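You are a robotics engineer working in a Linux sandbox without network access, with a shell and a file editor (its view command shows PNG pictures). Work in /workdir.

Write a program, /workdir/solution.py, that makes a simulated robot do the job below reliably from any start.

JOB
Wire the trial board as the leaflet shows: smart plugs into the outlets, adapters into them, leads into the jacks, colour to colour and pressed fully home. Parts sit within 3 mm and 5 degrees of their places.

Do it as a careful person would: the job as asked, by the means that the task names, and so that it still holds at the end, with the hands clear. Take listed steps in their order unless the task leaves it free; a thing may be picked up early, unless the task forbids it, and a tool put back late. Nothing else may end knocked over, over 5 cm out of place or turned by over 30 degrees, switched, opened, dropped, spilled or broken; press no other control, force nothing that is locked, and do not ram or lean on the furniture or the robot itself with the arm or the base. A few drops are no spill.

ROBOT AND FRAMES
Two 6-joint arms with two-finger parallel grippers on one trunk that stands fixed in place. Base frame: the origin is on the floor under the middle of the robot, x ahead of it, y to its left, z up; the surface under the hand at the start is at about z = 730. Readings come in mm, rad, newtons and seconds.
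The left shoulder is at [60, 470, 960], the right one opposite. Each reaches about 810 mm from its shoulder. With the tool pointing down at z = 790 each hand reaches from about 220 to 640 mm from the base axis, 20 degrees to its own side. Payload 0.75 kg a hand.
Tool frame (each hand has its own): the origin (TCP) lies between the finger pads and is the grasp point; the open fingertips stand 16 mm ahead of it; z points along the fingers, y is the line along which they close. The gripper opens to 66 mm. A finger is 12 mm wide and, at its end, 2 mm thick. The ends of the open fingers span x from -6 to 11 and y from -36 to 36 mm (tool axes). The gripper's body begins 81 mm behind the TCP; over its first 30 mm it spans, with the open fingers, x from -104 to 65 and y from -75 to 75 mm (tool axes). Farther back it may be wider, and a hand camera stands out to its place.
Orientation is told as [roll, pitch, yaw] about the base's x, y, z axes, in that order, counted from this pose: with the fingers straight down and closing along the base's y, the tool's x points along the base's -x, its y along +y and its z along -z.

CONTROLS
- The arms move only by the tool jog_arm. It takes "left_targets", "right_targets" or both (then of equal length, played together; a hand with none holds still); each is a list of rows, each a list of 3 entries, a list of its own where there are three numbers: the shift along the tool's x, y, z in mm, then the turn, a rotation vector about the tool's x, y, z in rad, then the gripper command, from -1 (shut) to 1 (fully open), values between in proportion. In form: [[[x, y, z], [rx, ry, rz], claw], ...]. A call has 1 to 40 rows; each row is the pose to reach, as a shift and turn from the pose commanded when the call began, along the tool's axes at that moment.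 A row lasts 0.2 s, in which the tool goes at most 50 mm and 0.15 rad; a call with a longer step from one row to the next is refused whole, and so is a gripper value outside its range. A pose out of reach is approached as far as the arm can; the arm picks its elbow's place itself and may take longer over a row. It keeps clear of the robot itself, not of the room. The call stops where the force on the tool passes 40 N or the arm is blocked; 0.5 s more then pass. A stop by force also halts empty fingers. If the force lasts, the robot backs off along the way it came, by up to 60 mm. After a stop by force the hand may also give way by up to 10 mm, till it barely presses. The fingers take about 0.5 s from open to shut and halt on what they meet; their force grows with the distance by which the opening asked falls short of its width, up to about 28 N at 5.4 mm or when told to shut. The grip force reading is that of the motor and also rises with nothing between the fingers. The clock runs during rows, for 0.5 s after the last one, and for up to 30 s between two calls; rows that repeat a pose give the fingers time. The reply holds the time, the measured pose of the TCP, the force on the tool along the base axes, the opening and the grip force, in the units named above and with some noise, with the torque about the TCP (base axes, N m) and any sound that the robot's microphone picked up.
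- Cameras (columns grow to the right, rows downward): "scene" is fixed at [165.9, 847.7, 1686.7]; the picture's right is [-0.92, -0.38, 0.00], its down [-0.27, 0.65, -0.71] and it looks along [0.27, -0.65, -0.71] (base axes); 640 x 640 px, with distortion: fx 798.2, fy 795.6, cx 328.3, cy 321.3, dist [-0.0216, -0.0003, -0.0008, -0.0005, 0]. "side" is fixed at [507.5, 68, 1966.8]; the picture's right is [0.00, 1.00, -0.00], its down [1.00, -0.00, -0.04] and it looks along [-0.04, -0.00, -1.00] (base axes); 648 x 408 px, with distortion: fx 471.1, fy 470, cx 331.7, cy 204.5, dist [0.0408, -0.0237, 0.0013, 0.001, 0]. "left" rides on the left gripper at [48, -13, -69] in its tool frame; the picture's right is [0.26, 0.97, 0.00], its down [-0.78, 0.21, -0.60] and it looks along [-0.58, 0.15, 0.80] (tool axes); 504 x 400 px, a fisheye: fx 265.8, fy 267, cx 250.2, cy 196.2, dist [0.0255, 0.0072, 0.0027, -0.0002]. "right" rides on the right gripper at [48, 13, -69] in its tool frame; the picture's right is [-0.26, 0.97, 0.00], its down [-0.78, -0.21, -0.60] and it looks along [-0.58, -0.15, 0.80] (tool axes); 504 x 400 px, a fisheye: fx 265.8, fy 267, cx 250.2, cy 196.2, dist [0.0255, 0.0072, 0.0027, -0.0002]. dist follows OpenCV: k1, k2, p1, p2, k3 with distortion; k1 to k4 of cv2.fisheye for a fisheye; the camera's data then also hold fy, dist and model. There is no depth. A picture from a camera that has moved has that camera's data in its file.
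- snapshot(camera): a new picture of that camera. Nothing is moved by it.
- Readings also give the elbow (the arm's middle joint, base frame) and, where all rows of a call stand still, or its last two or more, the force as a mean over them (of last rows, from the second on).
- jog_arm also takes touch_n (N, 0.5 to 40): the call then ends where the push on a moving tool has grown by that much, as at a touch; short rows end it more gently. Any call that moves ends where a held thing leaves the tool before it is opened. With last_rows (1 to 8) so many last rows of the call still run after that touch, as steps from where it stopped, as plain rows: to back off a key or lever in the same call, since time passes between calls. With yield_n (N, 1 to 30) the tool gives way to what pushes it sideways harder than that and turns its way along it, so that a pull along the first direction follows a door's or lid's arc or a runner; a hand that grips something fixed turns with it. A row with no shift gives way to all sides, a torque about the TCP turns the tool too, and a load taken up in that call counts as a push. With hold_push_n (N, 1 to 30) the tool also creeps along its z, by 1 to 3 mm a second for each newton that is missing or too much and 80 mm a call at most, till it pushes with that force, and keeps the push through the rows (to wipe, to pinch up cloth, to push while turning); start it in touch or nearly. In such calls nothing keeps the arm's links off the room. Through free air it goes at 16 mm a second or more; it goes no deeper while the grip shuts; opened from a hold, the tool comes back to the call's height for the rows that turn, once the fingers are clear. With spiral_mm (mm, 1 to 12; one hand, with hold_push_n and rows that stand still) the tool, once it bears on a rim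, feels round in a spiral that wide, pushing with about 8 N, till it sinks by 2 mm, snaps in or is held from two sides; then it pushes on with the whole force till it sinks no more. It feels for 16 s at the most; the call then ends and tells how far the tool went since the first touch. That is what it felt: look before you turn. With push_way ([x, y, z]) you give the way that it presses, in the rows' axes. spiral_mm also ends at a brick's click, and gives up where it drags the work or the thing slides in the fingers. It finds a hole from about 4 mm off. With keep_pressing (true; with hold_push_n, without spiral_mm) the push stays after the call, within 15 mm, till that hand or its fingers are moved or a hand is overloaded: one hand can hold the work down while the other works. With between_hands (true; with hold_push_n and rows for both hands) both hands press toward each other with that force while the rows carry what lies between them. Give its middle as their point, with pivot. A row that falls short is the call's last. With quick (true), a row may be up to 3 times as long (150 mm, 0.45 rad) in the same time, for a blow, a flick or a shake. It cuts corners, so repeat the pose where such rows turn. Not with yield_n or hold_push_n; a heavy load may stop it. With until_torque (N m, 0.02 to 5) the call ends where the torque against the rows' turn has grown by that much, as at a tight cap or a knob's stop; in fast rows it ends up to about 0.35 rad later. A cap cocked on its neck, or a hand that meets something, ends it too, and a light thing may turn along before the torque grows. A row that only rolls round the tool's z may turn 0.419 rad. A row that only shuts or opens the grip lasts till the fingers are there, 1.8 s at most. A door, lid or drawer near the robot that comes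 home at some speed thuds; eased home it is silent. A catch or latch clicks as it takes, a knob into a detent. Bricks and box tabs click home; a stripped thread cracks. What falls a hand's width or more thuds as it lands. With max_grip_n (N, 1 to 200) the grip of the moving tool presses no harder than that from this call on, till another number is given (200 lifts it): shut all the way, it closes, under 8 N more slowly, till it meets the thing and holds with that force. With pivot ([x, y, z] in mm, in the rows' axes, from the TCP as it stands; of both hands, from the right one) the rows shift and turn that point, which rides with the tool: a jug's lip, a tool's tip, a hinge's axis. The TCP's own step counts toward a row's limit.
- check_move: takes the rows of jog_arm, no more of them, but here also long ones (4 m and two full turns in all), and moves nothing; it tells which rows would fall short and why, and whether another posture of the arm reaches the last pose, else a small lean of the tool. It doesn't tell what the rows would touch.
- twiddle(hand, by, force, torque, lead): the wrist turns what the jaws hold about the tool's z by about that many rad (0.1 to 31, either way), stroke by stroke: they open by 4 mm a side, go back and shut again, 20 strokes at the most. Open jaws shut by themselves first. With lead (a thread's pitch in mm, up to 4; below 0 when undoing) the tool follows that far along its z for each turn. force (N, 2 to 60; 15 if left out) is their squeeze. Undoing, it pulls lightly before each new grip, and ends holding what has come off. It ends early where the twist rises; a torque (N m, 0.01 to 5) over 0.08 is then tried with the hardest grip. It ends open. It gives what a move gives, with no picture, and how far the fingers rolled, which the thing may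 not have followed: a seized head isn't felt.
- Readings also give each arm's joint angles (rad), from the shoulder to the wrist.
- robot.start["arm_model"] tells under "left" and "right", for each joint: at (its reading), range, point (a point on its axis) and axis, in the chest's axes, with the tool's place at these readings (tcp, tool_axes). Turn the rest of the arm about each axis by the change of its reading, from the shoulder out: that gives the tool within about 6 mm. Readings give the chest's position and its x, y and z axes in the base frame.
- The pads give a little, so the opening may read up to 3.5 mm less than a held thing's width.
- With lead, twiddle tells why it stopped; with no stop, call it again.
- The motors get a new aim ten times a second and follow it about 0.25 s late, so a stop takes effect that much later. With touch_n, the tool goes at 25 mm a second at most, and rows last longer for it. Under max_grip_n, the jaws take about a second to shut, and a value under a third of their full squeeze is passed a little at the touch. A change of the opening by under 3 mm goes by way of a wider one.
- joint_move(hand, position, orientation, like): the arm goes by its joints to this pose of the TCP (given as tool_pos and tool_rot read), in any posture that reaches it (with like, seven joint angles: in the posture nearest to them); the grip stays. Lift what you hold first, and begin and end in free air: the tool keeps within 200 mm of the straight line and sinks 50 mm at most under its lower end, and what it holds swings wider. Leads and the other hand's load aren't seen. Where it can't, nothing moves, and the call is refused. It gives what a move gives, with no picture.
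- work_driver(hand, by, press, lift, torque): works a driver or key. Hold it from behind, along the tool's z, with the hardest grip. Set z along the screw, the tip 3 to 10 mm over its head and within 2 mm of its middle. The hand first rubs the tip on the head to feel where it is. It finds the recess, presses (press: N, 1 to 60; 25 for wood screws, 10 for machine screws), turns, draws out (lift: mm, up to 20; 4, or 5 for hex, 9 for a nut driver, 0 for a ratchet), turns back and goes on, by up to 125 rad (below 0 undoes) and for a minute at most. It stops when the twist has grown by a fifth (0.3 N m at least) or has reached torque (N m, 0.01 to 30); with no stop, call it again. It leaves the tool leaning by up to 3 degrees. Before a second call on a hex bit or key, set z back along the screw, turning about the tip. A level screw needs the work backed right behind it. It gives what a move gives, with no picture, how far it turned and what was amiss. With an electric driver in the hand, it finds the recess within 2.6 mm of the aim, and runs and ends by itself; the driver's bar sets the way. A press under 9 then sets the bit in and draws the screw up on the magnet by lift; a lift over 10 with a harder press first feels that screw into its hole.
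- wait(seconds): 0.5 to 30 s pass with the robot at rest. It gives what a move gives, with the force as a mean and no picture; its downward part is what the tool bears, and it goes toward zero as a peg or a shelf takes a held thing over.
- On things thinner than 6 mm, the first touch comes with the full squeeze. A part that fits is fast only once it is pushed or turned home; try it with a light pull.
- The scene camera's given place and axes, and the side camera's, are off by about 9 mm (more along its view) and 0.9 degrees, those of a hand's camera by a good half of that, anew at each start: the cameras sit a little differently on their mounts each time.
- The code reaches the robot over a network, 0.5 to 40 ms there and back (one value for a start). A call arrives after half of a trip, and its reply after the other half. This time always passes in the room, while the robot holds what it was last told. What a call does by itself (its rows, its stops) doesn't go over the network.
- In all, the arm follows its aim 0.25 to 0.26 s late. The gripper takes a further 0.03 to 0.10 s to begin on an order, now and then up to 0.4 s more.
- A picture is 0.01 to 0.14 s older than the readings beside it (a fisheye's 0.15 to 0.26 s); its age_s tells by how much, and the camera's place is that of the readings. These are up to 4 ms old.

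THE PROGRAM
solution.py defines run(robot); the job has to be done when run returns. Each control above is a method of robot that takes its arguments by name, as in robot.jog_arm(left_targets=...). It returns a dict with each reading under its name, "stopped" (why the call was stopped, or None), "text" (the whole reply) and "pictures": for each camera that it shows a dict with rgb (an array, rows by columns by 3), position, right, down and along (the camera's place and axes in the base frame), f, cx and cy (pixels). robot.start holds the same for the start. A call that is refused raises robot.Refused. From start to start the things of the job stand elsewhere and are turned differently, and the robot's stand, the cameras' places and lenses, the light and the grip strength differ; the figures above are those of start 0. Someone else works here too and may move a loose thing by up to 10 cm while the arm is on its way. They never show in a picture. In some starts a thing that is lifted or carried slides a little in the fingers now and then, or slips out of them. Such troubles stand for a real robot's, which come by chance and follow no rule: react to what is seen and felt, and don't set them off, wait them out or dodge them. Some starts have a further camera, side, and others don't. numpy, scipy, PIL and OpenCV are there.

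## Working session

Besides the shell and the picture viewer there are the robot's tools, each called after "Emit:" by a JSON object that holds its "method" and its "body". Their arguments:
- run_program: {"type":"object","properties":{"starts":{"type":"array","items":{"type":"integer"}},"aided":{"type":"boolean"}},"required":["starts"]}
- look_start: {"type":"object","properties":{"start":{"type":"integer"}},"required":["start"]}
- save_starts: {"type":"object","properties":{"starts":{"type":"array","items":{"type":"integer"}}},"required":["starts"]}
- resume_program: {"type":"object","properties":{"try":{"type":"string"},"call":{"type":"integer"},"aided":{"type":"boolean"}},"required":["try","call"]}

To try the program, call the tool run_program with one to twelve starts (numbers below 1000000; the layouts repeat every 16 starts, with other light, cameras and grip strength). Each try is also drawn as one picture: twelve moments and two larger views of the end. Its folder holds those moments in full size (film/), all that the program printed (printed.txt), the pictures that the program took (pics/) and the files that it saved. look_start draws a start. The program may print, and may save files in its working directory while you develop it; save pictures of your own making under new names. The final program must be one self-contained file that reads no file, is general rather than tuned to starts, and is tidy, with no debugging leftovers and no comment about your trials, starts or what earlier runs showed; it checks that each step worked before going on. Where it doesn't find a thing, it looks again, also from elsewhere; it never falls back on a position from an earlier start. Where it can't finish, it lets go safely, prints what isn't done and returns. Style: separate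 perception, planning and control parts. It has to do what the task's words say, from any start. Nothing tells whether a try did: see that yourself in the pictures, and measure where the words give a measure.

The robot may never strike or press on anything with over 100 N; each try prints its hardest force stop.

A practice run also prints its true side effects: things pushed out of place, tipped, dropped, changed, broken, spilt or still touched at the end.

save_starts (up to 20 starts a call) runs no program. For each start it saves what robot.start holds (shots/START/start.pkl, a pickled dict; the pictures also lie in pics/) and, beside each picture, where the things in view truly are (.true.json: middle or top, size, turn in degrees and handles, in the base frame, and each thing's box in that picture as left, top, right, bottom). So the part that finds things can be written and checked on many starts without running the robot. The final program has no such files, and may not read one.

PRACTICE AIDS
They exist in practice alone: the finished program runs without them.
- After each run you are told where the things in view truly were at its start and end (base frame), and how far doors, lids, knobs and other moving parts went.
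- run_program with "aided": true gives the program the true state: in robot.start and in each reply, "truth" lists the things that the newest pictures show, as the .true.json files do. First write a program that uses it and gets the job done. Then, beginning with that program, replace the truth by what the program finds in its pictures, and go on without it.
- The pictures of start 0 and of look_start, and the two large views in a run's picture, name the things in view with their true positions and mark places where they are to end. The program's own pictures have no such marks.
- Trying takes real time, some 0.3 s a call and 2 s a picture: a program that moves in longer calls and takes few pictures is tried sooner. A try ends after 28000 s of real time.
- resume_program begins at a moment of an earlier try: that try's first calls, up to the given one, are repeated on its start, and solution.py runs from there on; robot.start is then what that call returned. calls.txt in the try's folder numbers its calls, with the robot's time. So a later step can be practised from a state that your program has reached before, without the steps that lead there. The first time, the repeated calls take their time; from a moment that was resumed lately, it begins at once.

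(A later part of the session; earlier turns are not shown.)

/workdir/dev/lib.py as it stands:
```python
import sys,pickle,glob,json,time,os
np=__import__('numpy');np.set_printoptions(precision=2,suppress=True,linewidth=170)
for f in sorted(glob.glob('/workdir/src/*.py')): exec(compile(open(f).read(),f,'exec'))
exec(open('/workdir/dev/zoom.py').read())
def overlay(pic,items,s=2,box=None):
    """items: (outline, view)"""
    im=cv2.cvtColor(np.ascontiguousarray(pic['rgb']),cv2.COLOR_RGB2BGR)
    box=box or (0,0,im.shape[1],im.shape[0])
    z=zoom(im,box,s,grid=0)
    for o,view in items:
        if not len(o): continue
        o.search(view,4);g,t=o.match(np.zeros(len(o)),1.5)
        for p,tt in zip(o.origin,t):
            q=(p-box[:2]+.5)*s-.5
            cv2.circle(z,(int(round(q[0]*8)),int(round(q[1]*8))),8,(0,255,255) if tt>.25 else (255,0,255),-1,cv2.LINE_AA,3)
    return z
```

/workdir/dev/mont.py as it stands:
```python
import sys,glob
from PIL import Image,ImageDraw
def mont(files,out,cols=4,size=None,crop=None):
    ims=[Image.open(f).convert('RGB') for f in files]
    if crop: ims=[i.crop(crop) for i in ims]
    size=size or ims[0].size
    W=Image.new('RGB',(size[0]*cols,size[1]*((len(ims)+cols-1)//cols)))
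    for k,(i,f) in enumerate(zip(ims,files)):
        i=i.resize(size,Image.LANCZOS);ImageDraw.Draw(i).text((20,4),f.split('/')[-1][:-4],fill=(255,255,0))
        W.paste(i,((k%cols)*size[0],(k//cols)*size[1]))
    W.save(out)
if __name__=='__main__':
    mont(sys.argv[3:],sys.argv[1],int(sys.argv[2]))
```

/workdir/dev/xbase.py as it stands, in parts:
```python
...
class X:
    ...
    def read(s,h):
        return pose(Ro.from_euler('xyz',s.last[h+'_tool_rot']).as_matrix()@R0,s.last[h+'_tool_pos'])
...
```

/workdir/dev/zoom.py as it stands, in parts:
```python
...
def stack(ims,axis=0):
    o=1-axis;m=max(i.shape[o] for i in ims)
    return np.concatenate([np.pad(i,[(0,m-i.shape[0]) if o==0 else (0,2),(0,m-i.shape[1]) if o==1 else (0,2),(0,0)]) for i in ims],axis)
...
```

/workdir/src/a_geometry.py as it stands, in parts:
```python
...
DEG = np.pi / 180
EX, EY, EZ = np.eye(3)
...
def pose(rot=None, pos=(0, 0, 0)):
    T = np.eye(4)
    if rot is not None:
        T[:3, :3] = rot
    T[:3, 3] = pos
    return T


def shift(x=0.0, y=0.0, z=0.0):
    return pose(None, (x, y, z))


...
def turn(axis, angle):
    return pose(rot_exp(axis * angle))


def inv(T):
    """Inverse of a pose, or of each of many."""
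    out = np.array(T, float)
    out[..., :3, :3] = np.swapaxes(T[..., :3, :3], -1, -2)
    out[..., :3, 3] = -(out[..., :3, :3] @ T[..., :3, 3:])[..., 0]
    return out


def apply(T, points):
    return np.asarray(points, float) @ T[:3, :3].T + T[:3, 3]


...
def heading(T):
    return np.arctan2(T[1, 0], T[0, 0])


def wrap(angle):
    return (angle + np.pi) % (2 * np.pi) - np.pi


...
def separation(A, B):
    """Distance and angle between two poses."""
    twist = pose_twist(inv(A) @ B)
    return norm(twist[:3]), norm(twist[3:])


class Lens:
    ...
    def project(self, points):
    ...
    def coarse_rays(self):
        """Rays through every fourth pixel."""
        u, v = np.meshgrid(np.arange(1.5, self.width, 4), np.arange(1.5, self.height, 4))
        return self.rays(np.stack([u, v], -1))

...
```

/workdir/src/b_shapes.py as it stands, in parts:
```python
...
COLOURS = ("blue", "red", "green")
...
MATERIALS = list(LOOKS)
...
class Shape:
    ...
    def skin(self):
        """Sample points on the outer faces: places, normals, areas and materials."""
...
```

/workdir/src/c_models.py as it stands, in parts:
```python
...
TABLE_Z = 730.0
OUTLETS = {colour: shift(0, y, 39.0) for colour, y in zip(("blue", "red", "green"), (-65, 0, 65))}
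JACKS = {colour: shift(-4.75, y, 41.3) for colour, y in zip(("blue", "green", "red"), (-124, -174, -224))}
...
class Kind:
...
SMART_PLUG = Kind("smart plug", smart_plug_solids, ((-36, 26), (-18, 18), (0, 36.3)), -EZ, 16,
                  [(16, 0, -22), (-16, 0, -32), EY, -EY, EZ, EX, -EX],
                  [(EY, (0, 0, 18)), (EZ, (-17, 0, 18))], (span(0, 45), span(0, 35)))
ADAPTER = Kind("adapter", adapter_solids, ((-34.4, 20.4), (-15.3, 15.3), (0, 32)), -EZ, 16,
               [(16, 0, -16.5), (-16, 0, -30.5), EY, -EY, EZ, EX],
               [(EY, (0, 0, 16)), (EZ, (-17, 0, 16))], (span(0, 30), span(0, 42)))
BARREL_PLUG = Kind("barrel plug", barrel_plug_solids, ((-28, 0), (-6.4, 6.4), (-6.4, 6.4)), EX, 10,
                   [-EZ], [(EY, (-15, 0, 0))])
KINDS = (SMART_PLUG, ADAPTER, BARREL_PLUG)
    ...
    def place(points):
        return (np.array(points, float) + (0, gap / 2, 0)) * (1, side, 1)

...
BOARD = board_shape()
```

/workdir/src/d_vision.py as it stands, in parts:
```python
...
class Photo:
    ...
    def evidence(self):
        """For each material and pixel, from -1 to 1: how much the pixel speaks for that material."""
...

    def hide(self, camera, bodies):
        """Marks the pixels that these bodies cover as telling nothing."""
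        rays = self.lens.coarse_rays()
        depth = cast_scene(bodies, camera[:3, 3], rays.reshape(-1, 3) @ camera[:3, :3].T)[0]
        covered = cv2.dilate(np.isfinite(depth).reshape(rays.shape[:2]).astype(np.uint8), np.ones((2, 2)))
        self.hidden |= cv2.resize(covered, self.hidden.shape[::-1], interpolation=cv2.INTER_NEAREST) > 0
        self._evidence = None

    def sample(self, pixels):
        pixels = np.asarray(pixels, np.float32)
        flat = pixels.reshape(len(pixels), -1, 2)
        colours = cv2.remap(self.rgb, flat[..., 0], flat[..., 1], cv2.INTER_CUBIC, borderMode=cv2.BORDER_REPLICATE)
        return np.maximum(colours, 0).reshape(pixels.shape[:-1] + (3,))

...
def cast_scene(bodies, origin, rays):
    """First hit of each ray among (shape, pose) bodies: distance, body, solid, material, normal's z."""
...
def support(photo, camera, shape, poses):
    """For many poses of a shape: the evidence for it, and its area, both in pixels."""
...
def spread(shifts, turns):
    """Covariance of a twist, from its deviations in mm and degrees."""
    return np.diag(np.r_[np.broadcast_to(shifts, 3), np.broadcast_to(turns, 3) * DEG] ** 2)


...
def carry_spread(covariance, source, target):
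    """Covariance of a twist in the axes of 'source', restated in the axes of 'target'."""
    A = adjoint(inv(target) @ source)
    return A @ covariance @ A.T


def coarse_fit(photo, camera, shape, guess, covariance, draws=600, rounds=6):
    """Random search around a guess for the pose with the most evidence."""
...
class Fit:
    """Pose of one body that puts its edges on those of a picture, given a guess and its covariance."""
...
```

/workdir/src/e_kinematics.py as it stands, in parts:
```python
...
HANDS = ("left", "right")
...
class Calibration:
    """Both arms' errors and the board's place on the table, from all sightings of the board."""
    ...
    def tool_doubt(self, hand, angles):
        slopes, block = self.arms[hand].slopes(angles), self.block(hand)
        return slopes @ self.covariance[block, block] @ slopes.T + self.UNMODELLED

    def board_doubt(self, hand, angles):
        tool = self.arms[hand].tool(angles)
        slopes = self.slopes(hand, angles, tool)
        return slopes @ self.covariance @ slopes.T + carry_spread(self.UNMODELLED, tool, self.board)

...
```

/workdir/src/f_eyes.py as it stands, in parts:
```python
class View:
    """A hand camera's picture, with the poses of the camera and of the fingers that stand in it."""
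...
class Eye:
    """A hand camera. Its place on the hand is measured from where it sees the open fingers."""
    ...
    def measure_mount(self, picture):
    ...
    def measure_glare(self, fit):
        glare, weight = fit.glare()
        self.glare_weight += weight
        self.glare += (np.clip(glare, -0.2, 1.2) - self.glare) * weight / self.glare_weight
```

Emit:
{"method": "run_program", "body": {"starts": [1,3,4,7,10,11,12,15], "aided": true}}

```text
start 1: the program ran to its end; ended at 25 s after 22 calls; force stops 0; side effects: none; picture: runs/007_start1/film.png
truly, at the start (base frame, mm): green smart plug middle [597.0, -281.0, 762.0], turned -59.0 degrees; red smart plug middle [634.0, -341.0, 762.0], turned -59.0 degrees; blue smart plug middle [561.0, -222.0, 762.0], turned -59.0 degrees; green adapter middle [661.0, 411.0, 760.0], turned -90.0 degrees; red adapter middle [660.0, 326.0, 760.0], turned -90.0 degrees; blue adapter middle [660.0, 241.0, 760.0], turned -90.0 degrees; green barrel plug middle [377.0, 412.0, 736.0], turned -90.0 degrees; red barrel plug middle [377.0, 327.0, 736.0], turned -90.0 degrees; blue barrel plug middle [377.0, 242.0, 736.0], turned -90.0 degrees; smart plug holder middle [601.0, -279.0, 740.0], turned -59.0 degrees; blue adapter lead middle [531.0, 288.0, 736.0]
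truly, at the end (base frame, mm): green smart plug middle [597.0, -281.0, 762.0], turned -59.0 degrees; red smart plug middle [634.0, -341.0, 762.0], turned -59.0 degrees; blue smart plug middle [561.0, -222.0, 762.0], turned -59.0 degrees; green adapter middle [661.0, 411.0, 760.0], turned -90.0 degrees; red adapter middle [660.0, 326.0, 760.0], turned -90.0 degrees; blue adapter middle [660.0, 241.0, 760.0], turned -90.0 degrees; green barrel plug middle [377.0, 412.0, 736.0], turned -90.0 degrees; red barrel plug middle [377.0, 327.0, 736.0], turned -90.0 degrees; blue barrel plug middle [377.0, 242.0, 736.0], turned -90.0 degrees; green adapter lead middle [512.0, 411.0, 735.0]; red adapter lead middle [510.0, 327.0, 736.0]; blue adapter lead middle [531.0, 288.0, 736.0]; smart plug holder middle [601.0, -279.0, 740.0], turned -59.0 degrees; adapter holder middle [673.0, 326.0, 740.0], turned -90.0 degrees

start 3: the program ran to its end; ended at 25 s after 22 calls; force stops 0; side effects: none; picture: runs/007_start3/film.png
truly, at the start (base frame, mm): green smart plug middle [532.0, -394.0, 762.0], turned -87.0 degrees; red smart plug middle [536.0, -463.0, 762.0], turned -87.0 degrees; blue smart plug middle [528.0, -324.0, 762.0], turned -87.0 degrees; green adapter middle [703.0, 450.0, 760.0], turned -70.0 degrees; red adapter middle [731.0, 370.0, 760.0], turned -70.0 degrees; blue adapter middle [760.0, 290.0, 760.0], turned -70.0 degrees; green barrel plug middle [436.0, 355.0, 736.0], turned -70.0 degrees; red barrel plug middle [464.0, 275.0, 736.0], turned -70.0 degrees; blue barrel plug middle [493.0, 195.0, 736.0], turned -70.0 degrees; smart plug holder middle [537.0, -393.0, 740.0], turned -87.0 degrees
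truly, at the end (base frame, mm): green smart plug middle [532.0, -394.0, 762.0], turned -87.0 degrees; red smart plug middle [536.0, -463.0, 762.0], turned -87.0 degrees; blue smart plug middle [528.0, -324.0, 762.0], turned -87.0 degrees; green adapter middle [703.0, 450.0, 760.0], turned -70.0 degrees; red adapter middle [731.0, 370.0, 760.0], turned -70.0 degrees; blue adapter middle [760.0, 290.0, 760.0], turned -70.0 degrees; green barrel plug middle [436.0, 355.0, 736.0], turned -70.0 degrees; red barrel plug middle [464.0, 275.0, 736.0], turned -70.0 degrees; blue barrel plug middle [493.0, 195.0, 736.0], turned -70.0 degrees; smart plug holder middle [537.0, -393.0, 740.0], turned -87.0 degrees; green adapter lead middle [563.0, 400.0, 735.0]; red adapter lead middle [591.0, 320.0, 735.0]; blue adapter lead middle [620.0, 240.0, 735.0]

start 4: the program ran to its end; ended at 25 s after 22 calls; force stops 0; side effects: none; picture: runs/007_start4/film.png
truly, at the start (base frame, mm): green smart plug middle [611.0, -352.0, 762.0], turned -60.0 degrees; red smart plug middle [647.0, -412.0, 762.0], turned -60.0 degrees; blue smart plug middle [576.0, -291.0, 762.0], turned -60.0 degrees; green adapter middle [626.0, 337.0, 760.0], turned -97.0 degrees; red adapter middle [616.0, 253.0, 760.0], turned -97.0 degrees; blue adapter middle [605.0, 168.0, 760.0], turned -97.0 degrees; green barrel plug middle [345.0, 372.0, 736.0], turned -97.0 degrees; red barrel plug middle [335.0, 287.0, 736.0], turned -97.0 degrees; blue barrel plug middle [324.0, 203.0, 736.0], turned -97.0 degrees; blue adapter lead middle [458.0, 186.0, 735.0]; red adapter lead middle [468.0, 270.0, 735.0]; green adapter lead middle [479.0, 355.0, 735.0]; adapter holder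 middle [628.0, 251.0, 740.0], turned -97.0 degrees; smart plug holder middle [616.0, -349.0, 740.0], turned -60.0 degrees
truly, at the end (base frame, mm): green smart plug middle [611.0, -352.0, 762.0], turned -60.0 degrees; red smart plug middle [647.0, -412.0, 762.0], turned -60.0 degrees; blue smart plug middle [576.0, -291.0, 762.0], turned -60.0 degrees; green adapter middle [626.0, 337.0, 760.0], turned -97.0 degrees; red adapter middle [616.0, 253.0, 760.0], turned -97.0 degrees; blue adapter middle [605.0, 168.0, 760.0], turned -97.0 degrees; green barrel plug middle [345.0, 372.0, 736.0], turned -97.0 degrees; red barrel plug middle [335.0, 287.0, 736.0], turned -97.0 degrees; blue barrel plug middle [324.0, 203.0, 736.0], turned -97.0 degrees; green adapter lead middle [479.0, 355.0, 735.0]; red adapter lead middle [468.0, 270.0, 735.0]; smart plug holder middle [616.0, -349.0, 740.0], turned -60.0 degrees; blue adapter lead middle [458.0, 186.0, 735.0]; adapter holder middle [628.0, 251.0, 740.0], turned -97.0 degrees

start 7: the program ran to its end; ended at 25 s after 22 calls; force stops 0; side effects: none; picture: runs/007_start7/film.png
truly, at the start (base frame, mm): green smart plug middle [372.0, -369.0, 762.0], turned -104.0 degrees; red smart plug middle [355.0, -437.0, 762.0], turned -104.0 degrees; blue smart plug middle [388.0, -301.0, 762.0], turned -104.0 degrees; green adapter middle [670.0, 450.0, 760.0], turned -68.0 degrees; red adapter middle [703.0, 371.0, 760.0], turned -68.0 degrees; blue adapter middle [735.0, 293.0, 760.0], turned -68.0 degrees; green barrel plug middle [408.0, 342.0, 736.0], turned -68.0 degrees; red barrel plug middle [441.0, 263.0, 736.0], turned -68.0 degrees; blue barrel plug middle [473.0, 184.0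, 736.0], turned -68.0 degrees; smart plug holder middle [377.0, -370.0, 740.0], turned -104.0 degrees; red adapter lead middle [565.0, 314.0, 735.0]; blue adapter lead middle [598.0, 235.0, 735.0]; green adapter lead middle [533.0, 392.0, 735.0]; leaflet middle [730.0, -191.0, 863.0], turned -105.0 degrees
truly, at the end (base frame, mm): green smart plug middle [372.0, -369.0, 762.0], turned -104.0 degrees; red smart plug middle [355.0, -437.0, 762.0], turned -104.0 degrees; blue smart plug middle [388.0, -301.0, 762.0], turned -104.0 degrees; green adapter middle [670.0, 450.0, 760.0], turned -68.0 degrees; red adapter middle [703.0, 371.0, 760.0], turned -68.0 degrees; blue adapter middle [735.0, 293.0, 760.0], turned -68.0 degrees; green barrel plug middle [408.0, 342.0, 736.0], turned -68.0 degrees; red barrel plug middle [441.0, 263.0, 736.0], turned -68.0 degrees; blue barrel plug middle [473.0, 184.0, 736.0], turned -68.0 degrees; smart plug holder middle [377.0, -370.0, 740.0], turned -104.0 degrees; green adapter lead middle [533.0, 392.0, 735.0]; red adapter lead middle [565.0, 314.0, 735.0]; blue adapter lead middle [598.0, 235.0, 735.0]

start 10: the program ran to its end; ended at 26 s after 22 calls; force stops 0; side effects: none; picture: runs/007_start10/film.png
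truly, at the start (base frame, mm): green smart plug middle [549.0, -341.0, 762.0], turned -127.0 degrees; red smart plug middle [507.0, -397.0, 762.0], turned -127.0 degrees; blue smart plug middle [592.0, -285.0, 762.0], turned -127.0 degrees; green adapter middle [596.0, 350.0, 760.0], turned -72.0 degrees; red adapter middle [622.0, 269.0, 760.0], turned -72.0 degrees; blue adapter middle [648.0, 188.0, 760.0], turned -72.0 degrees; green barrel plug middle [326.0, 264.0, 736.0], turned -72.0 degrees; red barrel plug middle [352.0, 183.0, 736.0], turned -72.0 degrees; blue barrel plug middle [378.0, 102.0, 736.0], turned -72.0 degrees; red adapter lead middle [480.0, 223.0, 735.0]; blue adapter lead middle [502.0, 166.0, 735.0]; green adapter lead middle [454.0, 304.0, 735.0]; adapter holder middle [634.0, 273.0, 740.0], turned -72.0 degrees
truly, at the end (base frame, mm): green smart plug middle [549.0, -341.0, 762.0], turned -127.0 degrees; red smart plug middle [507.0, -397.0, 762.0], turned -127.0 degrees; blue smart plug middle [592.0, -285.0, 762.0], turned -127.0 degrees; green adapter middle [596.0, 350.0, 760.0], turned -72.0 degrees; red adapter middle [622.0, 269.0, 760.0], turned -72.0 degrees; blue adapter middle [648.0, 188.0, 760.0], turned -72.0 degrees; red barrel plug middle [352.0, 183.0, 736.0], turned -72.0 degrees; blue barrel plug middle [378.0, 102.0, 736.0], turned -72.0 degrees; green adapter lead middle [454.0, 304.0, 735.0]; smart plug holder middle [553.0, -344.0, 740.0], turned -127.0 degrees; red adapter lead middle [480.0, 223.0, 735.0]; blue adapter lead middle [502.0, 166.0, 735.0]; adapter holder middle [634.0, 273.0, 740.0], turned -72.0 degrees

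start 11: the program ran to its end; ended at 25 s after 22 calls; force stops 0; side effects: none; picture: runs/007_start11/film.png
truly, at the start (base frame, mm): green smart plug middle [640.0, -360.0, 762.0], turned -73.0 degrees; red smart plug middle [661.0, -427.0, 762.0], turned -73.0 degrees; blue smart plug middle [620.0, -293.0, 762.0], turned -73.0 degrees; green adapter middle [613.0, 403.0, 760.0], turned -75.0 degrees; red adapter middle [636.0, 321.0, 760.0], turned -75.0 degrees; blue adapter middle [659.0, 239.0, 760.0], turned -75.0 degrees; green barrel plug middle [340.0, 328.0, 736.0], turned -75.0 degrees; red barrel plug middle [363.0, 246.0, 736.0], turned -75.0 degrees; blue barrel plug middle [386.0, 164.0, 736.0], turned -75.0 degrees
truly, at the end (base frame, mm): green smart plug middle [640.0, -360.0, 762.0], turned -73.0 degrees; red smart plug middle [661.0, -427.0, 762.0], turned -73.0 degrees; blue smart plug middle [620.0, -293.0, 762.0], turned -73.0 degrees; green adapter middle [613.0, 403.0, 760.0], turned -75.0 degrees; red adapter middle [636.0, 321.0, 760.0], turned -75.0 degrees; blue adapter middle [659.0, 239.0, 760.0], turned -75.0 degrees; green barrel plug middle [340.0, 328.0, 736.0], turned -75.0 degrees; red barrel plug middle [363.0, 246.0, 736.0], turned -75.0 degrees; blue barrel plug middle [386.0, 164.0, 736.0], turned -75.0 degrees; green adapter lead middle [470.0, 363.0, 735.0]; red adapter lead middle [493.0, 281.0, 735.0]; blue adapter lead middle [515.0, 199.0, 735.0]; smart plug holder middle [645.0, -358.0, 740.0], turned -73.0 degrees; adapter holder middle [648.0, 325.0, 740.0], turned -75.0 degrees

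start 12: the program ran to its end; ended at 26 s after 22 calls; force stops 0; side effects: none; picture: runs/007_start12/film.png
truly, at the start (base frame, mm): green smart plug middle [386.0, -303.0, 762.0], turned -54.0 degrees; red smart plug middle [427.0, -359.0, 762.0], turned -54.0 degrees; blue smart plug middle [344.0, -247.0, 762.0], turned -54.0 degrees; green adapter middle [587.0, 359.0, 760.0], turned -84.0 degrees; red adapter middle [595.0, 274.0, 760.0], turned -84.0 degrees; blue adapter middle [603.0, 190.0, 760.0], turned -84.0 degrees; green barrel plug middle [305.0, 331.0, 736.0], turned -84.0 degrees; red barrel plug middle [313.0, 247.0, 736.0], turned -84.0 degrees; blue barrel plug middle [322.0, 162.0, 736.0], turned -84.0 degrees; smart plug holder middle [390.0, -300.0, 740.0], turned -54.0 degrees; blue adapter lead middle [455.0, 175.0, 735.0]; red adapter lead middle [447.0, 259.0, 735.0]; green adapter lead middle [439.0, 344.0, 735.0]
truly, at the end (base frame, mm): green smart plug middle [386.0, -303.0, 762.0], turned -54.0 degrees; red smart plug middle [427.0, -359.0, 762.0], turned -54.0 degrees; blue smart plug middle [344.0, -247.0, 762.0], turned -54.0 degrees; green adapter middle [587.0, 359.0, 760.0], turned -84.0 degrees; red adapter middle [595.0, 274.0, 760.0], turned -84.0 degrees; blue adapter middle [603.0, 190.0, 760.0], turned -84.0 degrees; green barrel plug middle [305.0, 331.0, 736.0], turned -84.0 degrees; red barrel plug middle [313.0, 247.0, 736.0], turned -84.0 degrees; blue barrel plug middle [322.0, 162.0, 736.0], turned -84.0 degrees; green adapter lead middle [439.0, 344.0, 735.0]; smart plug holder middle [390.0, -300.0, 740.0], turned -54.0 degrees; red adapter lead middle [447.0, 259.0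, 735.0]; blue adapter lead middle [455.0, 175.0, 735.0]; adapter holder middle [608.0, 276.0, 740.0], turned -84.0 degrees

start 15: the program ran to its end; ended at 25 s after 22 calls; force stops 0; side effects: none; picture: runs/007_start15/film.png
truly, at the start (base frame, mm): green smart plug middle [393.0, -275.0, 762.0], turned -64.0 degrees; red smart plug middle [423.0, -338.0, 762.0], turned -64.0 degrees; blue smart plug middle [363.0, -212.0, 762.0], turned -64.0 degrees; green adapter middle [705.0, 369.0, 760.0], turned -94.0 degrees; red adapter middle [699.0, 284.0, 760.0], turned -94.0 degrees; blue adapter middle [693.0, 199.0, 760.0], turned -94.0 degrees; green barrel plug middle [422.0, 388.0, 736.0], turned -94.0 degrees; red barrel plug middle [416.0, 304.0, 736.0], turned -94.0 degrees; blue barrel plug middle [410.0, 219.0, 736.0], turned -94.0 degrees; blue adapter lead middle [544.0, 209.0, 735.0]; smart plug holder middle [397.0, -273.0, 740.0], turned -64.0 degrees; red adapter lead middle [550.0, 294.0, 735.0]; green adapter lead middle [556.0, 379.0, 735.0]; adapter holder middle [711.0, 283.0, 740.0], turned -94.0 degrees
truly, at the end (base frame, mm): green smart plug middle [393.0, -275.0, 762.0], turned -64.0 degrees; red smart plug middle [423.0, -338.0, 762.0], turned -64.0 degrees; blue smart plug middle [363.0, -212.0, 762.0], turned -64.0 degrees; green adapter middle [705.0, 369.0, 760.0], turned -94.0 degrees; red adapter middle [699.0, 284.0, 760.0], turned -94.0 degrees; blue adapter middle [693.0, 199.0, 760.0], turned -94.0 degrees; green barrel plug middle [422.0, 388.0, 736.0], turned -94.0 degrees; red barrel plug middle [416.0, 304.0, 736.0], turned -94.0 degrees; blue barrel plug middle [410.0, 219.0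, 736.0], turned -94.0 degrees; smart plug holder middle [397.0, -273.0, 740.0], turned -64.0 degrees; green adapter lead middle [556.0, 379.0, 735.0]; red adapter lead middle [550.0, 294.0, 735.0]; blue adapter lead middle [544.0, 209.0, 735.0]
```

```bash
cd /workdir; python3 - <<'E'
import sys,glob;sys.path.insert(0,'dev')
from mont import mont
fs=[f for n in (11,3) for f in sorted(glob.glob(f'runs/007_start{n}/pics/*.png')) if '000' not in f and 'scene' not in f]
mont(fs,'v/a.png',4,size=(378,300))
E
```

```text
(no output)
```

View /workdir/v/a.png

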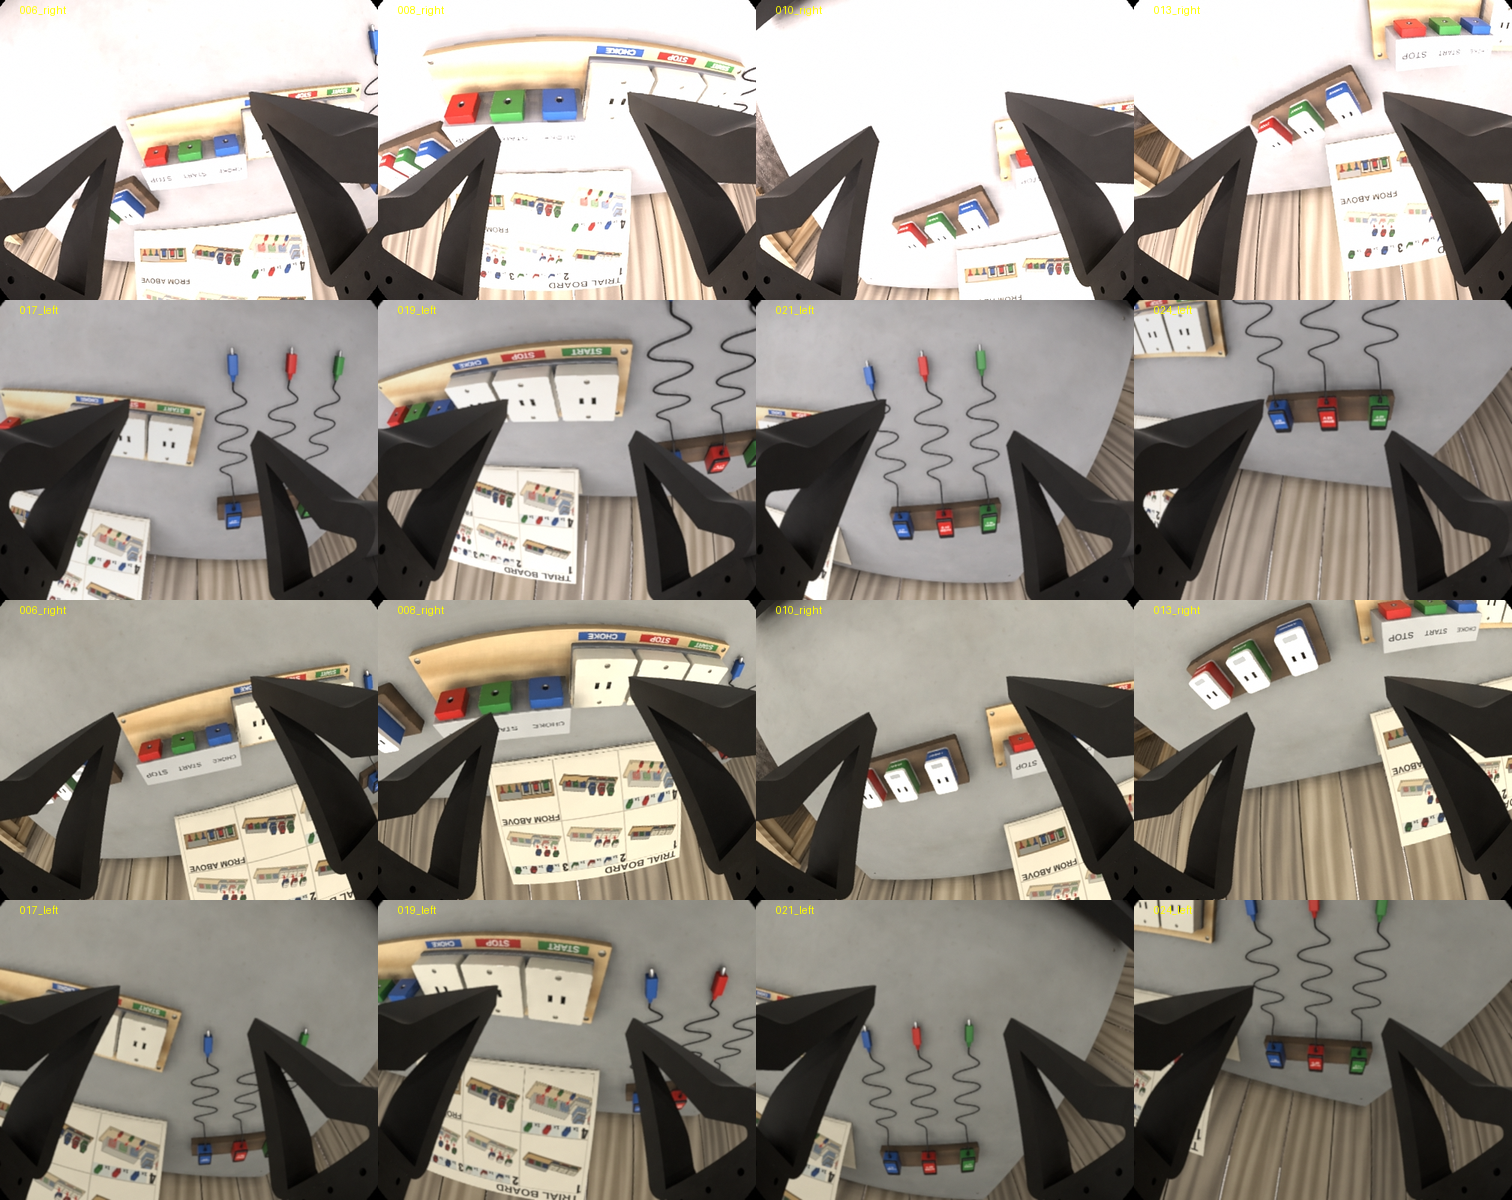

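```bash
cd /workdir; cat > src/g_world.py <<'E'
# =============================================================================
# Perception: the things on the table
# =============================================================================

class Part:
    """One plug: where it was last seen, and how far it has got."""

    def __init__(self, kind, colour):
        self.kind, self.colour = kind, colour
        self.name = "%s %s" % (colour, kind.name)
        self.shape = kind.shapes[colour]
        self.pose = None
        self.merit = 0.0
        self.holder = None
        self.held = self.seated = False

    def socket(self):
        """Its seated pose in the board's axes."""
        if self.kind is BARREL_PLUG:
            return JACKS[self.colour]
        return OUTLETS[self.colour] @ shift(z=SMART_PLUG.case[1, 2] if self.kind is ADAPTER else 0)


def flat_doubt(T, sideways, yaw, height=3.0, tilt=2.0):
    """Covariance, in its own axes, of a thing that may have slid and turned on a level face."""
    return carry_spread(spread((sideways, sideways, height), (tilt, tilt, yaw)), pose(None, T[:3, 3]), T)


class World:
    """What is known about the board and the parts, and how a view adds to it."""

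    WORKSPACE = np.array([[200, -680], [880, 680]])

    def __init__(self, start):
        self.calibration = Calibration(start)
        self.parts = [Part(kind, colour) for kind in KINDS for colour in COLOURS]

    @property
    def board(self):
        return self.calibration.board

    def part(self, kind, colour):
        return self.parts[3 * KINDS.index(kind) + COLOURS.index(colour)]

    def place_of(self, part):
        return self.board @ part.socket() if part.seated else None if part.held else part.pose

    def bodies(self, without=(), board=True):
        bodies = [(BOARD, self.board)] if board and self.board is not None else []
        bodies += [(p.shape, self.place_of(p)) for p in self.parts if p not in without and self.place_of(p) is not None]
        return bodies + [(p.kind.holder, p.holder) for p in self.parts if p.holder is not None]

    def guess_board(self, view):
        grid = np.array([shift(x, y, TABLE_Z) @ turn(EZ, yaw * DEG) for x in range(380, 661, 20)
                         for y in range(-160, 221, 25) for yaw in range(-30, 31, 10)])
        return grid[support(view.photo, view.camera, BOARD, grid)[0].argmax()]

    def sight_board(self, view, extra=()):
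        """Fits the board in a view and refines the calibration with it; returns the fit, or None."""
        if self.board is None:
            guess = self.guess_board(view)
            doubt = flat_doubt(guess, 15, 5) + carry_spread(self.calibration.tool_doubt(view.hand, view.angles), view.tool, guess)
        else:
            guess, doubt = self.board, 2 * self.calibration.board_doubt(view.hand, view.angles)
        if support(view.photo, view.camera, BOARD, guess[None])[1][0] < 2500:
            return None
        start = coarse_fit(view.photo, view.camera, BOARD, guess, doubt) if np.trace(doubt[:3, :3]) > 60 else None
        bodies = [(BOARD, guess), view.fingers, *extra] + self.bodies(board=False)
        fit = Fit(view.photo, view.camera, bodies, 0, doubt, start)
        if fit.quality < 0.65 or fit.count < 40 or fit.surprise > 40:
            return None
        self.calibration.add(view.hand, view.angles, view.mount @ fit.view,
                             np.linalg.inv(fit.information + np.linalg.inv(spread(30, 10))))
        view.place()
        return fit

    def fit_part(self, view, part, guess, doubt, coarse=False, holder=False, reaches=(9, 4, 3)):
        start = coarse_fit(view.photo, view.camera, part.shape, guess, doubt, 300, 5) if coarse else guess
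        others = [view.fingers] + self.bodies([part]) + ([(part.kind.holder, start)] if holder else [])
        fit = Fit(view.photo, view.camera, [(part.shape, guess)] + others, 0, doubt, start, reaches)
        score, size = support(view.photo, view.camera, part.shape, fit.pose[None])
        fit.support = score[0] / max(size[0], 1)
        fit.merit = fit.count * (fit.quality - 0.5) * np.clip(fit.support / 0.3, 0, 1)
        return fit

    def blobs(self, view, colour, without):
        """Ray and solid angle of each patch of a colour that no known thing accounts for."""
        known = view.photo.covered(view.camera, [body for body in self.bodies(without) if len(body[0].edge_points)])
        mask = ((view.photo.evidence()[MATERIALS.index(colour)] > 0.2) & ~known).astype(np.uint8)
        count, labels = cv2.connectedComponents(cv2.dilate(mask, np.ones((7, 7))))
        found = []
        for label in range(1, count):
            pixels = np.argwhere((labels == label) & (mask > 0))[:, ::-1]
            if len(pixels) >= 20:
                ray = view.camera[:3, :3] @ view.photo.lens.rays(pixels.mean(0))
                if ray[2] < -0.3:
                    found.append((ray, len(pixels) / view.photo.lens.focal[0] ** 2))
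        return found

    def guesses(self, view, part, rests, ray, size):
        """Resting poses that put the part's colour on a patch, best first, with the rest that each has."""
        yaws = np.arange(24) * 15 * DEG
        poses = np.array([turn(EZ, yaw) @ rest for rest in rests for yaw in yaws])
        points, normals, areas, materials = part.shape.skin()
        own = materials == MATERIALS.index(part.colour)
        shown = np.maximum(-(ray @ poses[:, :3, :3]) @ normals[own].T, 0) * areas[own] + 1e-6
        centre = (poses[:, :3, :3] @ (shown @ points[own] / shown.sum(1)[:, None])[..., None])[..., 0] + poses[:, :3, 3]
        distance = (centre[:, 2] - view.camera[2, 3]) / ray[2]
        poses[:, :2, 3] += (view.camera[:3, 3] + distance[:, None] * ray - centre)[:, :2]
        share = size * distance ** 2 / shown.sum(1)
        inside = ((poses[:, :2, 3] > self.WORKSPACE[0]) & (poses[:, :2, 3] < self.WORKSPACE[1])).all(1)
        keep = np.flatnonzero(inside & (share > 0.3) & (share < 1.8))
        if not len(keep):
            return []
        score, area = support(view.photo, view.camera, part.shape, poses[keep])
        return [(poses[keep[i]], keep[i] // len(yaws)) for i in np.argsort(-score) if score[i] > 0.1 * area[i] > 0]

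    def search(self, view, parts, anyhow=False):
        """Looks all over a view for these parts, as they usually stand or lying anyhow; keeps the best finds."""
        for colour in COLOURS:
            wanted = [part for part in parts if part.colour == colour]
            for ray, size in self.blobs(view, colour, wanted) if wanted else []:
                finds = [find for part in wanted for find in self.explain(view, part, ray, size, anyhow)]
                if finds:
                    fit, part, standing = max(finds, key=lambda find: find[0].merit)
                    if fit.quality > 0.68 and fit.support > 0.25 and fit.merit > max(part.merit, 4):
                        part.pose, part.merit = fit.pose, fit.merit
                        part.holder = fit.pose if standing else part.holder

    def explain(self, view, part, ray, size, anyhow):
        kind = part.kind
        rests = kind.in_holder + kind.on_table if anyhow else kind.in_holder or kind.on_table
        tried, finds = [], []
        for guess, rest in self.guesses(view, part, rests, ray, size):
            if len(tried) < (6 if anyhow else 2) and all(separation(guess, other)[1] > 70 * DEG for other in tried):
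                tried.append(guess)
                standing = rest < len(kind.in_holder)
                fit = self.fit_part(view, part, guess, flat_doubt(guess, 6, 10, 4, 2), True, standing, (5, 3, 3))
                finds.append((fit, part, standing))
        return finds


E
python3 - <<'E'
p='/workdir/src/d_vision.py';s=open(p).read()
a=s.index('    def hide(');b=s.index('    def sample(')
s=s[:a]+'''    def covered(self, camera, bodies):
        """The pixels that these bodies cover, with a little to spare."""
        rays = self.lens.coarse_rays()
        depth = cast_scene(bodies, camera[:3, 3], rays.reshape(-1, 3) @ camera[:3, :3].T)[0]
        covered = cv2.dilate(np.isfinite(depth).reshape(rays.shape[:2]).astype(np.uint8), np.ones((3, 3)))
        return cv2.resize(covered, self.hidden.shape[::-1], interpolation=cv2.INTER_NEAREST) > 0

    def hide(self, camera, bodies):
        """Marks the pixels that these bodies cover as telling nothing."""
        self.hidden |= self.covered(camera, bodies)
        self._evidence = None

'''+s[b:]
open(p,'w').write(s)
E
cat >> dev/lib.py <<'E'
class FakeRobot:
    def __init__(s,L): s.start=L['start']
def truth_of(L):
    T={}
    def add(t):
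        t=t['things'] if isinstance(t,dict) and 'things' in t else t
        for x in t: T[x['name']]=x
    add(L['start'].get('truth',[]))
    for e in L['log']:
        if 'reply' in e: add(e['reply'].get('truth',[]))
    return T
def pics_of(L):
    last=L['start']
    for e in L['log']:
        if e['name']=='snapshot':
            h=e['kw']['camera']
            if h in HANDS: yield h,e['reply']['pictures'][h],last[h+'_finger_gap'],e
        elif 'reply' in e and 'left_finger_gap' in e['reply']: last=e['reply']
E
cat > dev/t3.py <<'E'
exec(open('dev/lib.py').read())
for run in sys.argv[1:]:
    L=pickle.load(open(run+'/log.pkl','rb'));R=FakeRobot(L);W=World(R.start);E={h:Eye(R,h,W.calibration.arms[h]) for h in HANDS};T=truth_of(L);t=time.time();o=[]
    for h,pic,gap,e in pics_of(L):
        if E[h].mount_count<150: E[h].measure_mount(pic)
        v=View(E[h],pic,gap);f=W.sight_board(v);o.append(f'{f.quality:.2f}/{f.count:.0f}/{f.surprise:.0f}' if f else '-')
        if f:E[h].measure_glare(f)
        if len(o)%4 in(3,0): W.search(v,[p for p in W.parts if (p.kind is SMART_PLUG)==(h=='right')])
    print(run,' '.join(o),W.board[:2,3],round(heading(W.board)/DEG,1),[round(E[h].glare,2) for h in HANDS],round(time.time()-t))
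    o=[]
    for p in W.parts:
        t=T[p.name]
        if p.pose is None:o.append('MISSING');continue
        d=apply(p.pose,p.shape.middle)-t['centre'];o.append(f"{d.round().astype(int)} {wrap(heading(p.pose)-(t['yaw']+(-90 if p.kind is BARREL_PLUG else 90))*DEG)/DEG:.0f} m{p.merit:.0f}")
    print('   ',' | '.join(o))
E
OMP_NUM_THREADS=1 python3 dev/t3.py runs/007_start{1,3,4,7} > /tmp/o1 2>&1 & OMP_NUM_THREADS=1 python3 dev/t3.py runs/007_start{10,11,12,15}; wait; cat /tmp/o1
```

```text
runs/007_start10 0.91/324/5 0.91/517/1 - 0.88/162/1 0.96/218/1 0.92/414/1 0.84/61/0 0.88/99/2 [502.17  29.41] 0.2 [np.float64(0.66), np.float64(0.44)] 12
    [  1 -12  -1] -2 m31 | [ 0 -9 -2] -1 m41 | [  0 -11  -1] -1 m39 | [ 7 -1  1] -180 m11 | [-5 -1 -1] 0 m37 | [-5 -1 -1] 0 m52 | [ 1 -5 -1] 2 m19 | MISSING | [ 2 -3  2] -1 m25
runs/007_start11 0.90/306/4 0.90/497/3 - 0.92/151/1 0.97/213/2 0.93/435/0 0.90/40/0 0.93/130/2 [499.42  27.46] 0.0 [np.float64(0.6), np.float64(0.48)] 11
    MISSING | MISSING | MISSING | [-7 -4 -1] 1 m29 | [-7 -3 -1] 1 m33 | [-6 -3 -1] 0 m44 | [-5 -5 -2] 2 m21 | [-5 -4  0] 0 m18 | [-4 -4  2] 0 m20
runs/007_start12 0.91/350/1 0.94/516/1 0.91/95/2 0.88/157/2 - 0.93/436/2 - 0.88/92/0 [503.56  20.07] -1.0 [np.float64(0.58), np.float64(0.36)] 9
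    MISSING | [-11  -7   0] -1 m49 | MISSING | [ -3 -17  -1] -2 m35 | [  2 -12  -2] -1 m35 | [  3 -13  -1] -2 m48 | [ -3 -11  -1] -1 m16 | [ 0 -9  1] -2 m18 | [ 3 -8  1] -3 m20
runs/007_start15 0.91/376/1 0.93/558/1 0.88/123/1 0.87/160/2 0.94/280/1 0.95/437/0 0.90/87/2 0.94/97/3 [500.95  33.32] 0.5 [np.float64(0.43), np.float64(0.54)] 8
    MISSING | [ 1 -3 -1] 179 m18 | MISSING | [-3  1 -2] -0 m30 | [-7  5  0] 1 m33 | [-7  5 -1] -0 m33 | [-2  1  2] -0 m16 | [-2  1 -1] -0 m16 | [-2  3 -1] -1 m15
runs/007_start1 0.93/296/3 0.94/431/1 0.95/74/0 0.90/98/1 0.95/332/1 0.95/614/1 0.98/127/3 0.97/157/2 [502.93 133.52] 0.6 [np.float64(0.37), np.float64(0.37)] 12
    [ 12 -12  -3] -1 m34 | [  8 -14  -3] -1 m40 | [ 10 -13  -2] -1 m39 | [-3  5 -1] 1 m39 | [-4  5 -1] -0 m32 | [-6  5  0] -1 m39 | [-5  2  1] 1 m18 | [-5  2  0] 0 m19 | [-6  3  0] -1 m19
runs/007_start3 0.90/305/0 0.92/535/0 0.84/49/1 0.92/103/1 0.98/171/5 0.94/423/4 - 0.93/89/1 [496.71  35.08] 0.8 [np.float64(0.58), np.float64(0.34)] 9
    MISSING | [-1 -1 -1] -0 m42 | [0 0 0] -0 m42 | [-16   9   0] 1 m26 | [-14   8  -1] 1 m22 | [-18   7   0] 0 m29 | [-15   7  -1] 0 m14 | [-16   6  -1] 0 m14 | [-18   6   0] 0 m15
runs/007_start4 0.90/371/1 0.94/562/1 0.90/102/1 0.88/136/0 0.99/228/1 0.94/444/0 - 0.98/84/1 [499.31  34.72] 0.6 [np.float64(0.35), np.float64(0.27)] 8
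    [ 0 -5 -1] -0 m42 | [ 0 -7 -2] -0 m35 | [ 0 -5 -1] -1 m37 | [-7  5 -1] 0 m38 | [-10   5   0] 1 m40 | [-9  5 -2] 0 m47 | [-5  3 -1] 1 m20 | [-7  3  0] 0 m23 | [-7  3 -1] -1 m21
runs/007_start7 0.93/344/4 0.93/533/0 0.90/118/1 0.93/161/1 0.68/236/4 0.93/454/6 - 0.97/97/0 [505.3   29.04] -0.2 [np.float64(0.37), np.float64(0.26)] 9
    MISSING | [-4  3  0] 0 m43 | MISSING | [-1 -3  0] 0 m28 | [ 0 -3 -1] 0 m29 | [-3 -3 -2] 0 m31 | [-2  0  0] -0 m14 | [-2  0  0] 0 m16 | [-1  0  1] 0 m16
```

```bash
cd /workdir; cat > /tmp/q.py <<'E'
exec(open('dev/lib.py').read())
ims=[]
for run,ks in(('runs/007_start11',(3,)),('runs/007_start3',(3,)),('runs/007_start12',(2,)),('runs/007_start10',(6,))):
    L=pickle.load(open(run+'/log.pkl','rb'));R=FakeRobot(L);W=World(R.start);E={h:Eye(R,h,W.calibration.arms[h]) for h in HANDS}
    for k,(h,pic,gap,e) in enumerate(pics_of(L)):
        if E[h].mount_count<150: E[h].measure_mount(pic)
        v=View(E[h],pic,gap);f=W.sight_board(v)
        if k in ks:
            it=[]
            for c in COLOURS:
                p=W.part(SMART_PLUG if h=='right' else BARREL_PLUG,c)
                for ray,size in W.blobs(v,c,[]):
                    F=W.explain(v,p,ray,size,False);print(run[-2:],c,v.photo.lens.project(ray@v.camera[:3,:3]).round(),round(size*266**2),[(round(f.quality,2),round(f.support,2),round(f.count)) for f,_,_ in F])
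                    if F:f=max(F,key=lambda x:x[0].merit)[0];it.append((f.outline,f.view))
            ims.append(overlay(pic,it,1.5,(0,0,504,300)));print(v.photo.grey)
cv2.imwrite('v/a.png',stack([stack(ims[:2],1),stack(ims[2:],1)]))
E
python3 /tmp/q.py
```

```text
11 blue [273. 122.] 378 []
11 red [190. 171.] 522 [(np.float64(0.85), np.float64(0.25), 62)]
11 red [321. 218.] 33 []
11 green [225. 146.] 345 [(np.float64(0.48), np.float64(0.04), 57)]
[254.6  254.48 254.36]
t3 blue [207.  35.] 259 [(np.float64(0.65), np.float64(0.37), 103)]
t3 red [111. 102.] 664 [(np.float64(0.93), np.float64(0.44), 96), (np.float64(0.79), np.float64(0.42), 95)]
t3 green [160.  72.] 467 [(np.float64(0.94), np.float64(0.4), 84), (np.float64(0.7), np.float64(0.28), 83)]
[183.44 179.52 167.8 ]
12 blue [309. 343.] 20 []
12 red [221. 147.] 341 [(np.float64(0.98), np.float64(0.46), 103), (np.float64(0.78), np.float64(0.37), 102)]
12 red [321. 341.] 26 []
12 green [333. 340.] 22 []
12 green [431. 359.] 31 []
[170.16 175.5  177.52]
10 blue [92. 72.] 321 [(np.float64(0.65), np.float64(0.61), 39), (np.float64(0.97), np.float64(0.71), 42)]
10 blue [140. 273.] 743 []
10 red [159.  57.] 337 [(np.float64(0.57), np.float64(0.63), 42), (np.float64(0.66), np.float64(0.53), 42)]
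10 red [195. 270.] 710 []
10 green [236.  47.] 341 [(np.float64(1.0), np.float64(0.9), 51), (np.float64(0.77), np.float64(0.73), 51)]
10 green [254. 267.] 636 []
[138.08 150.2  158.76]
```

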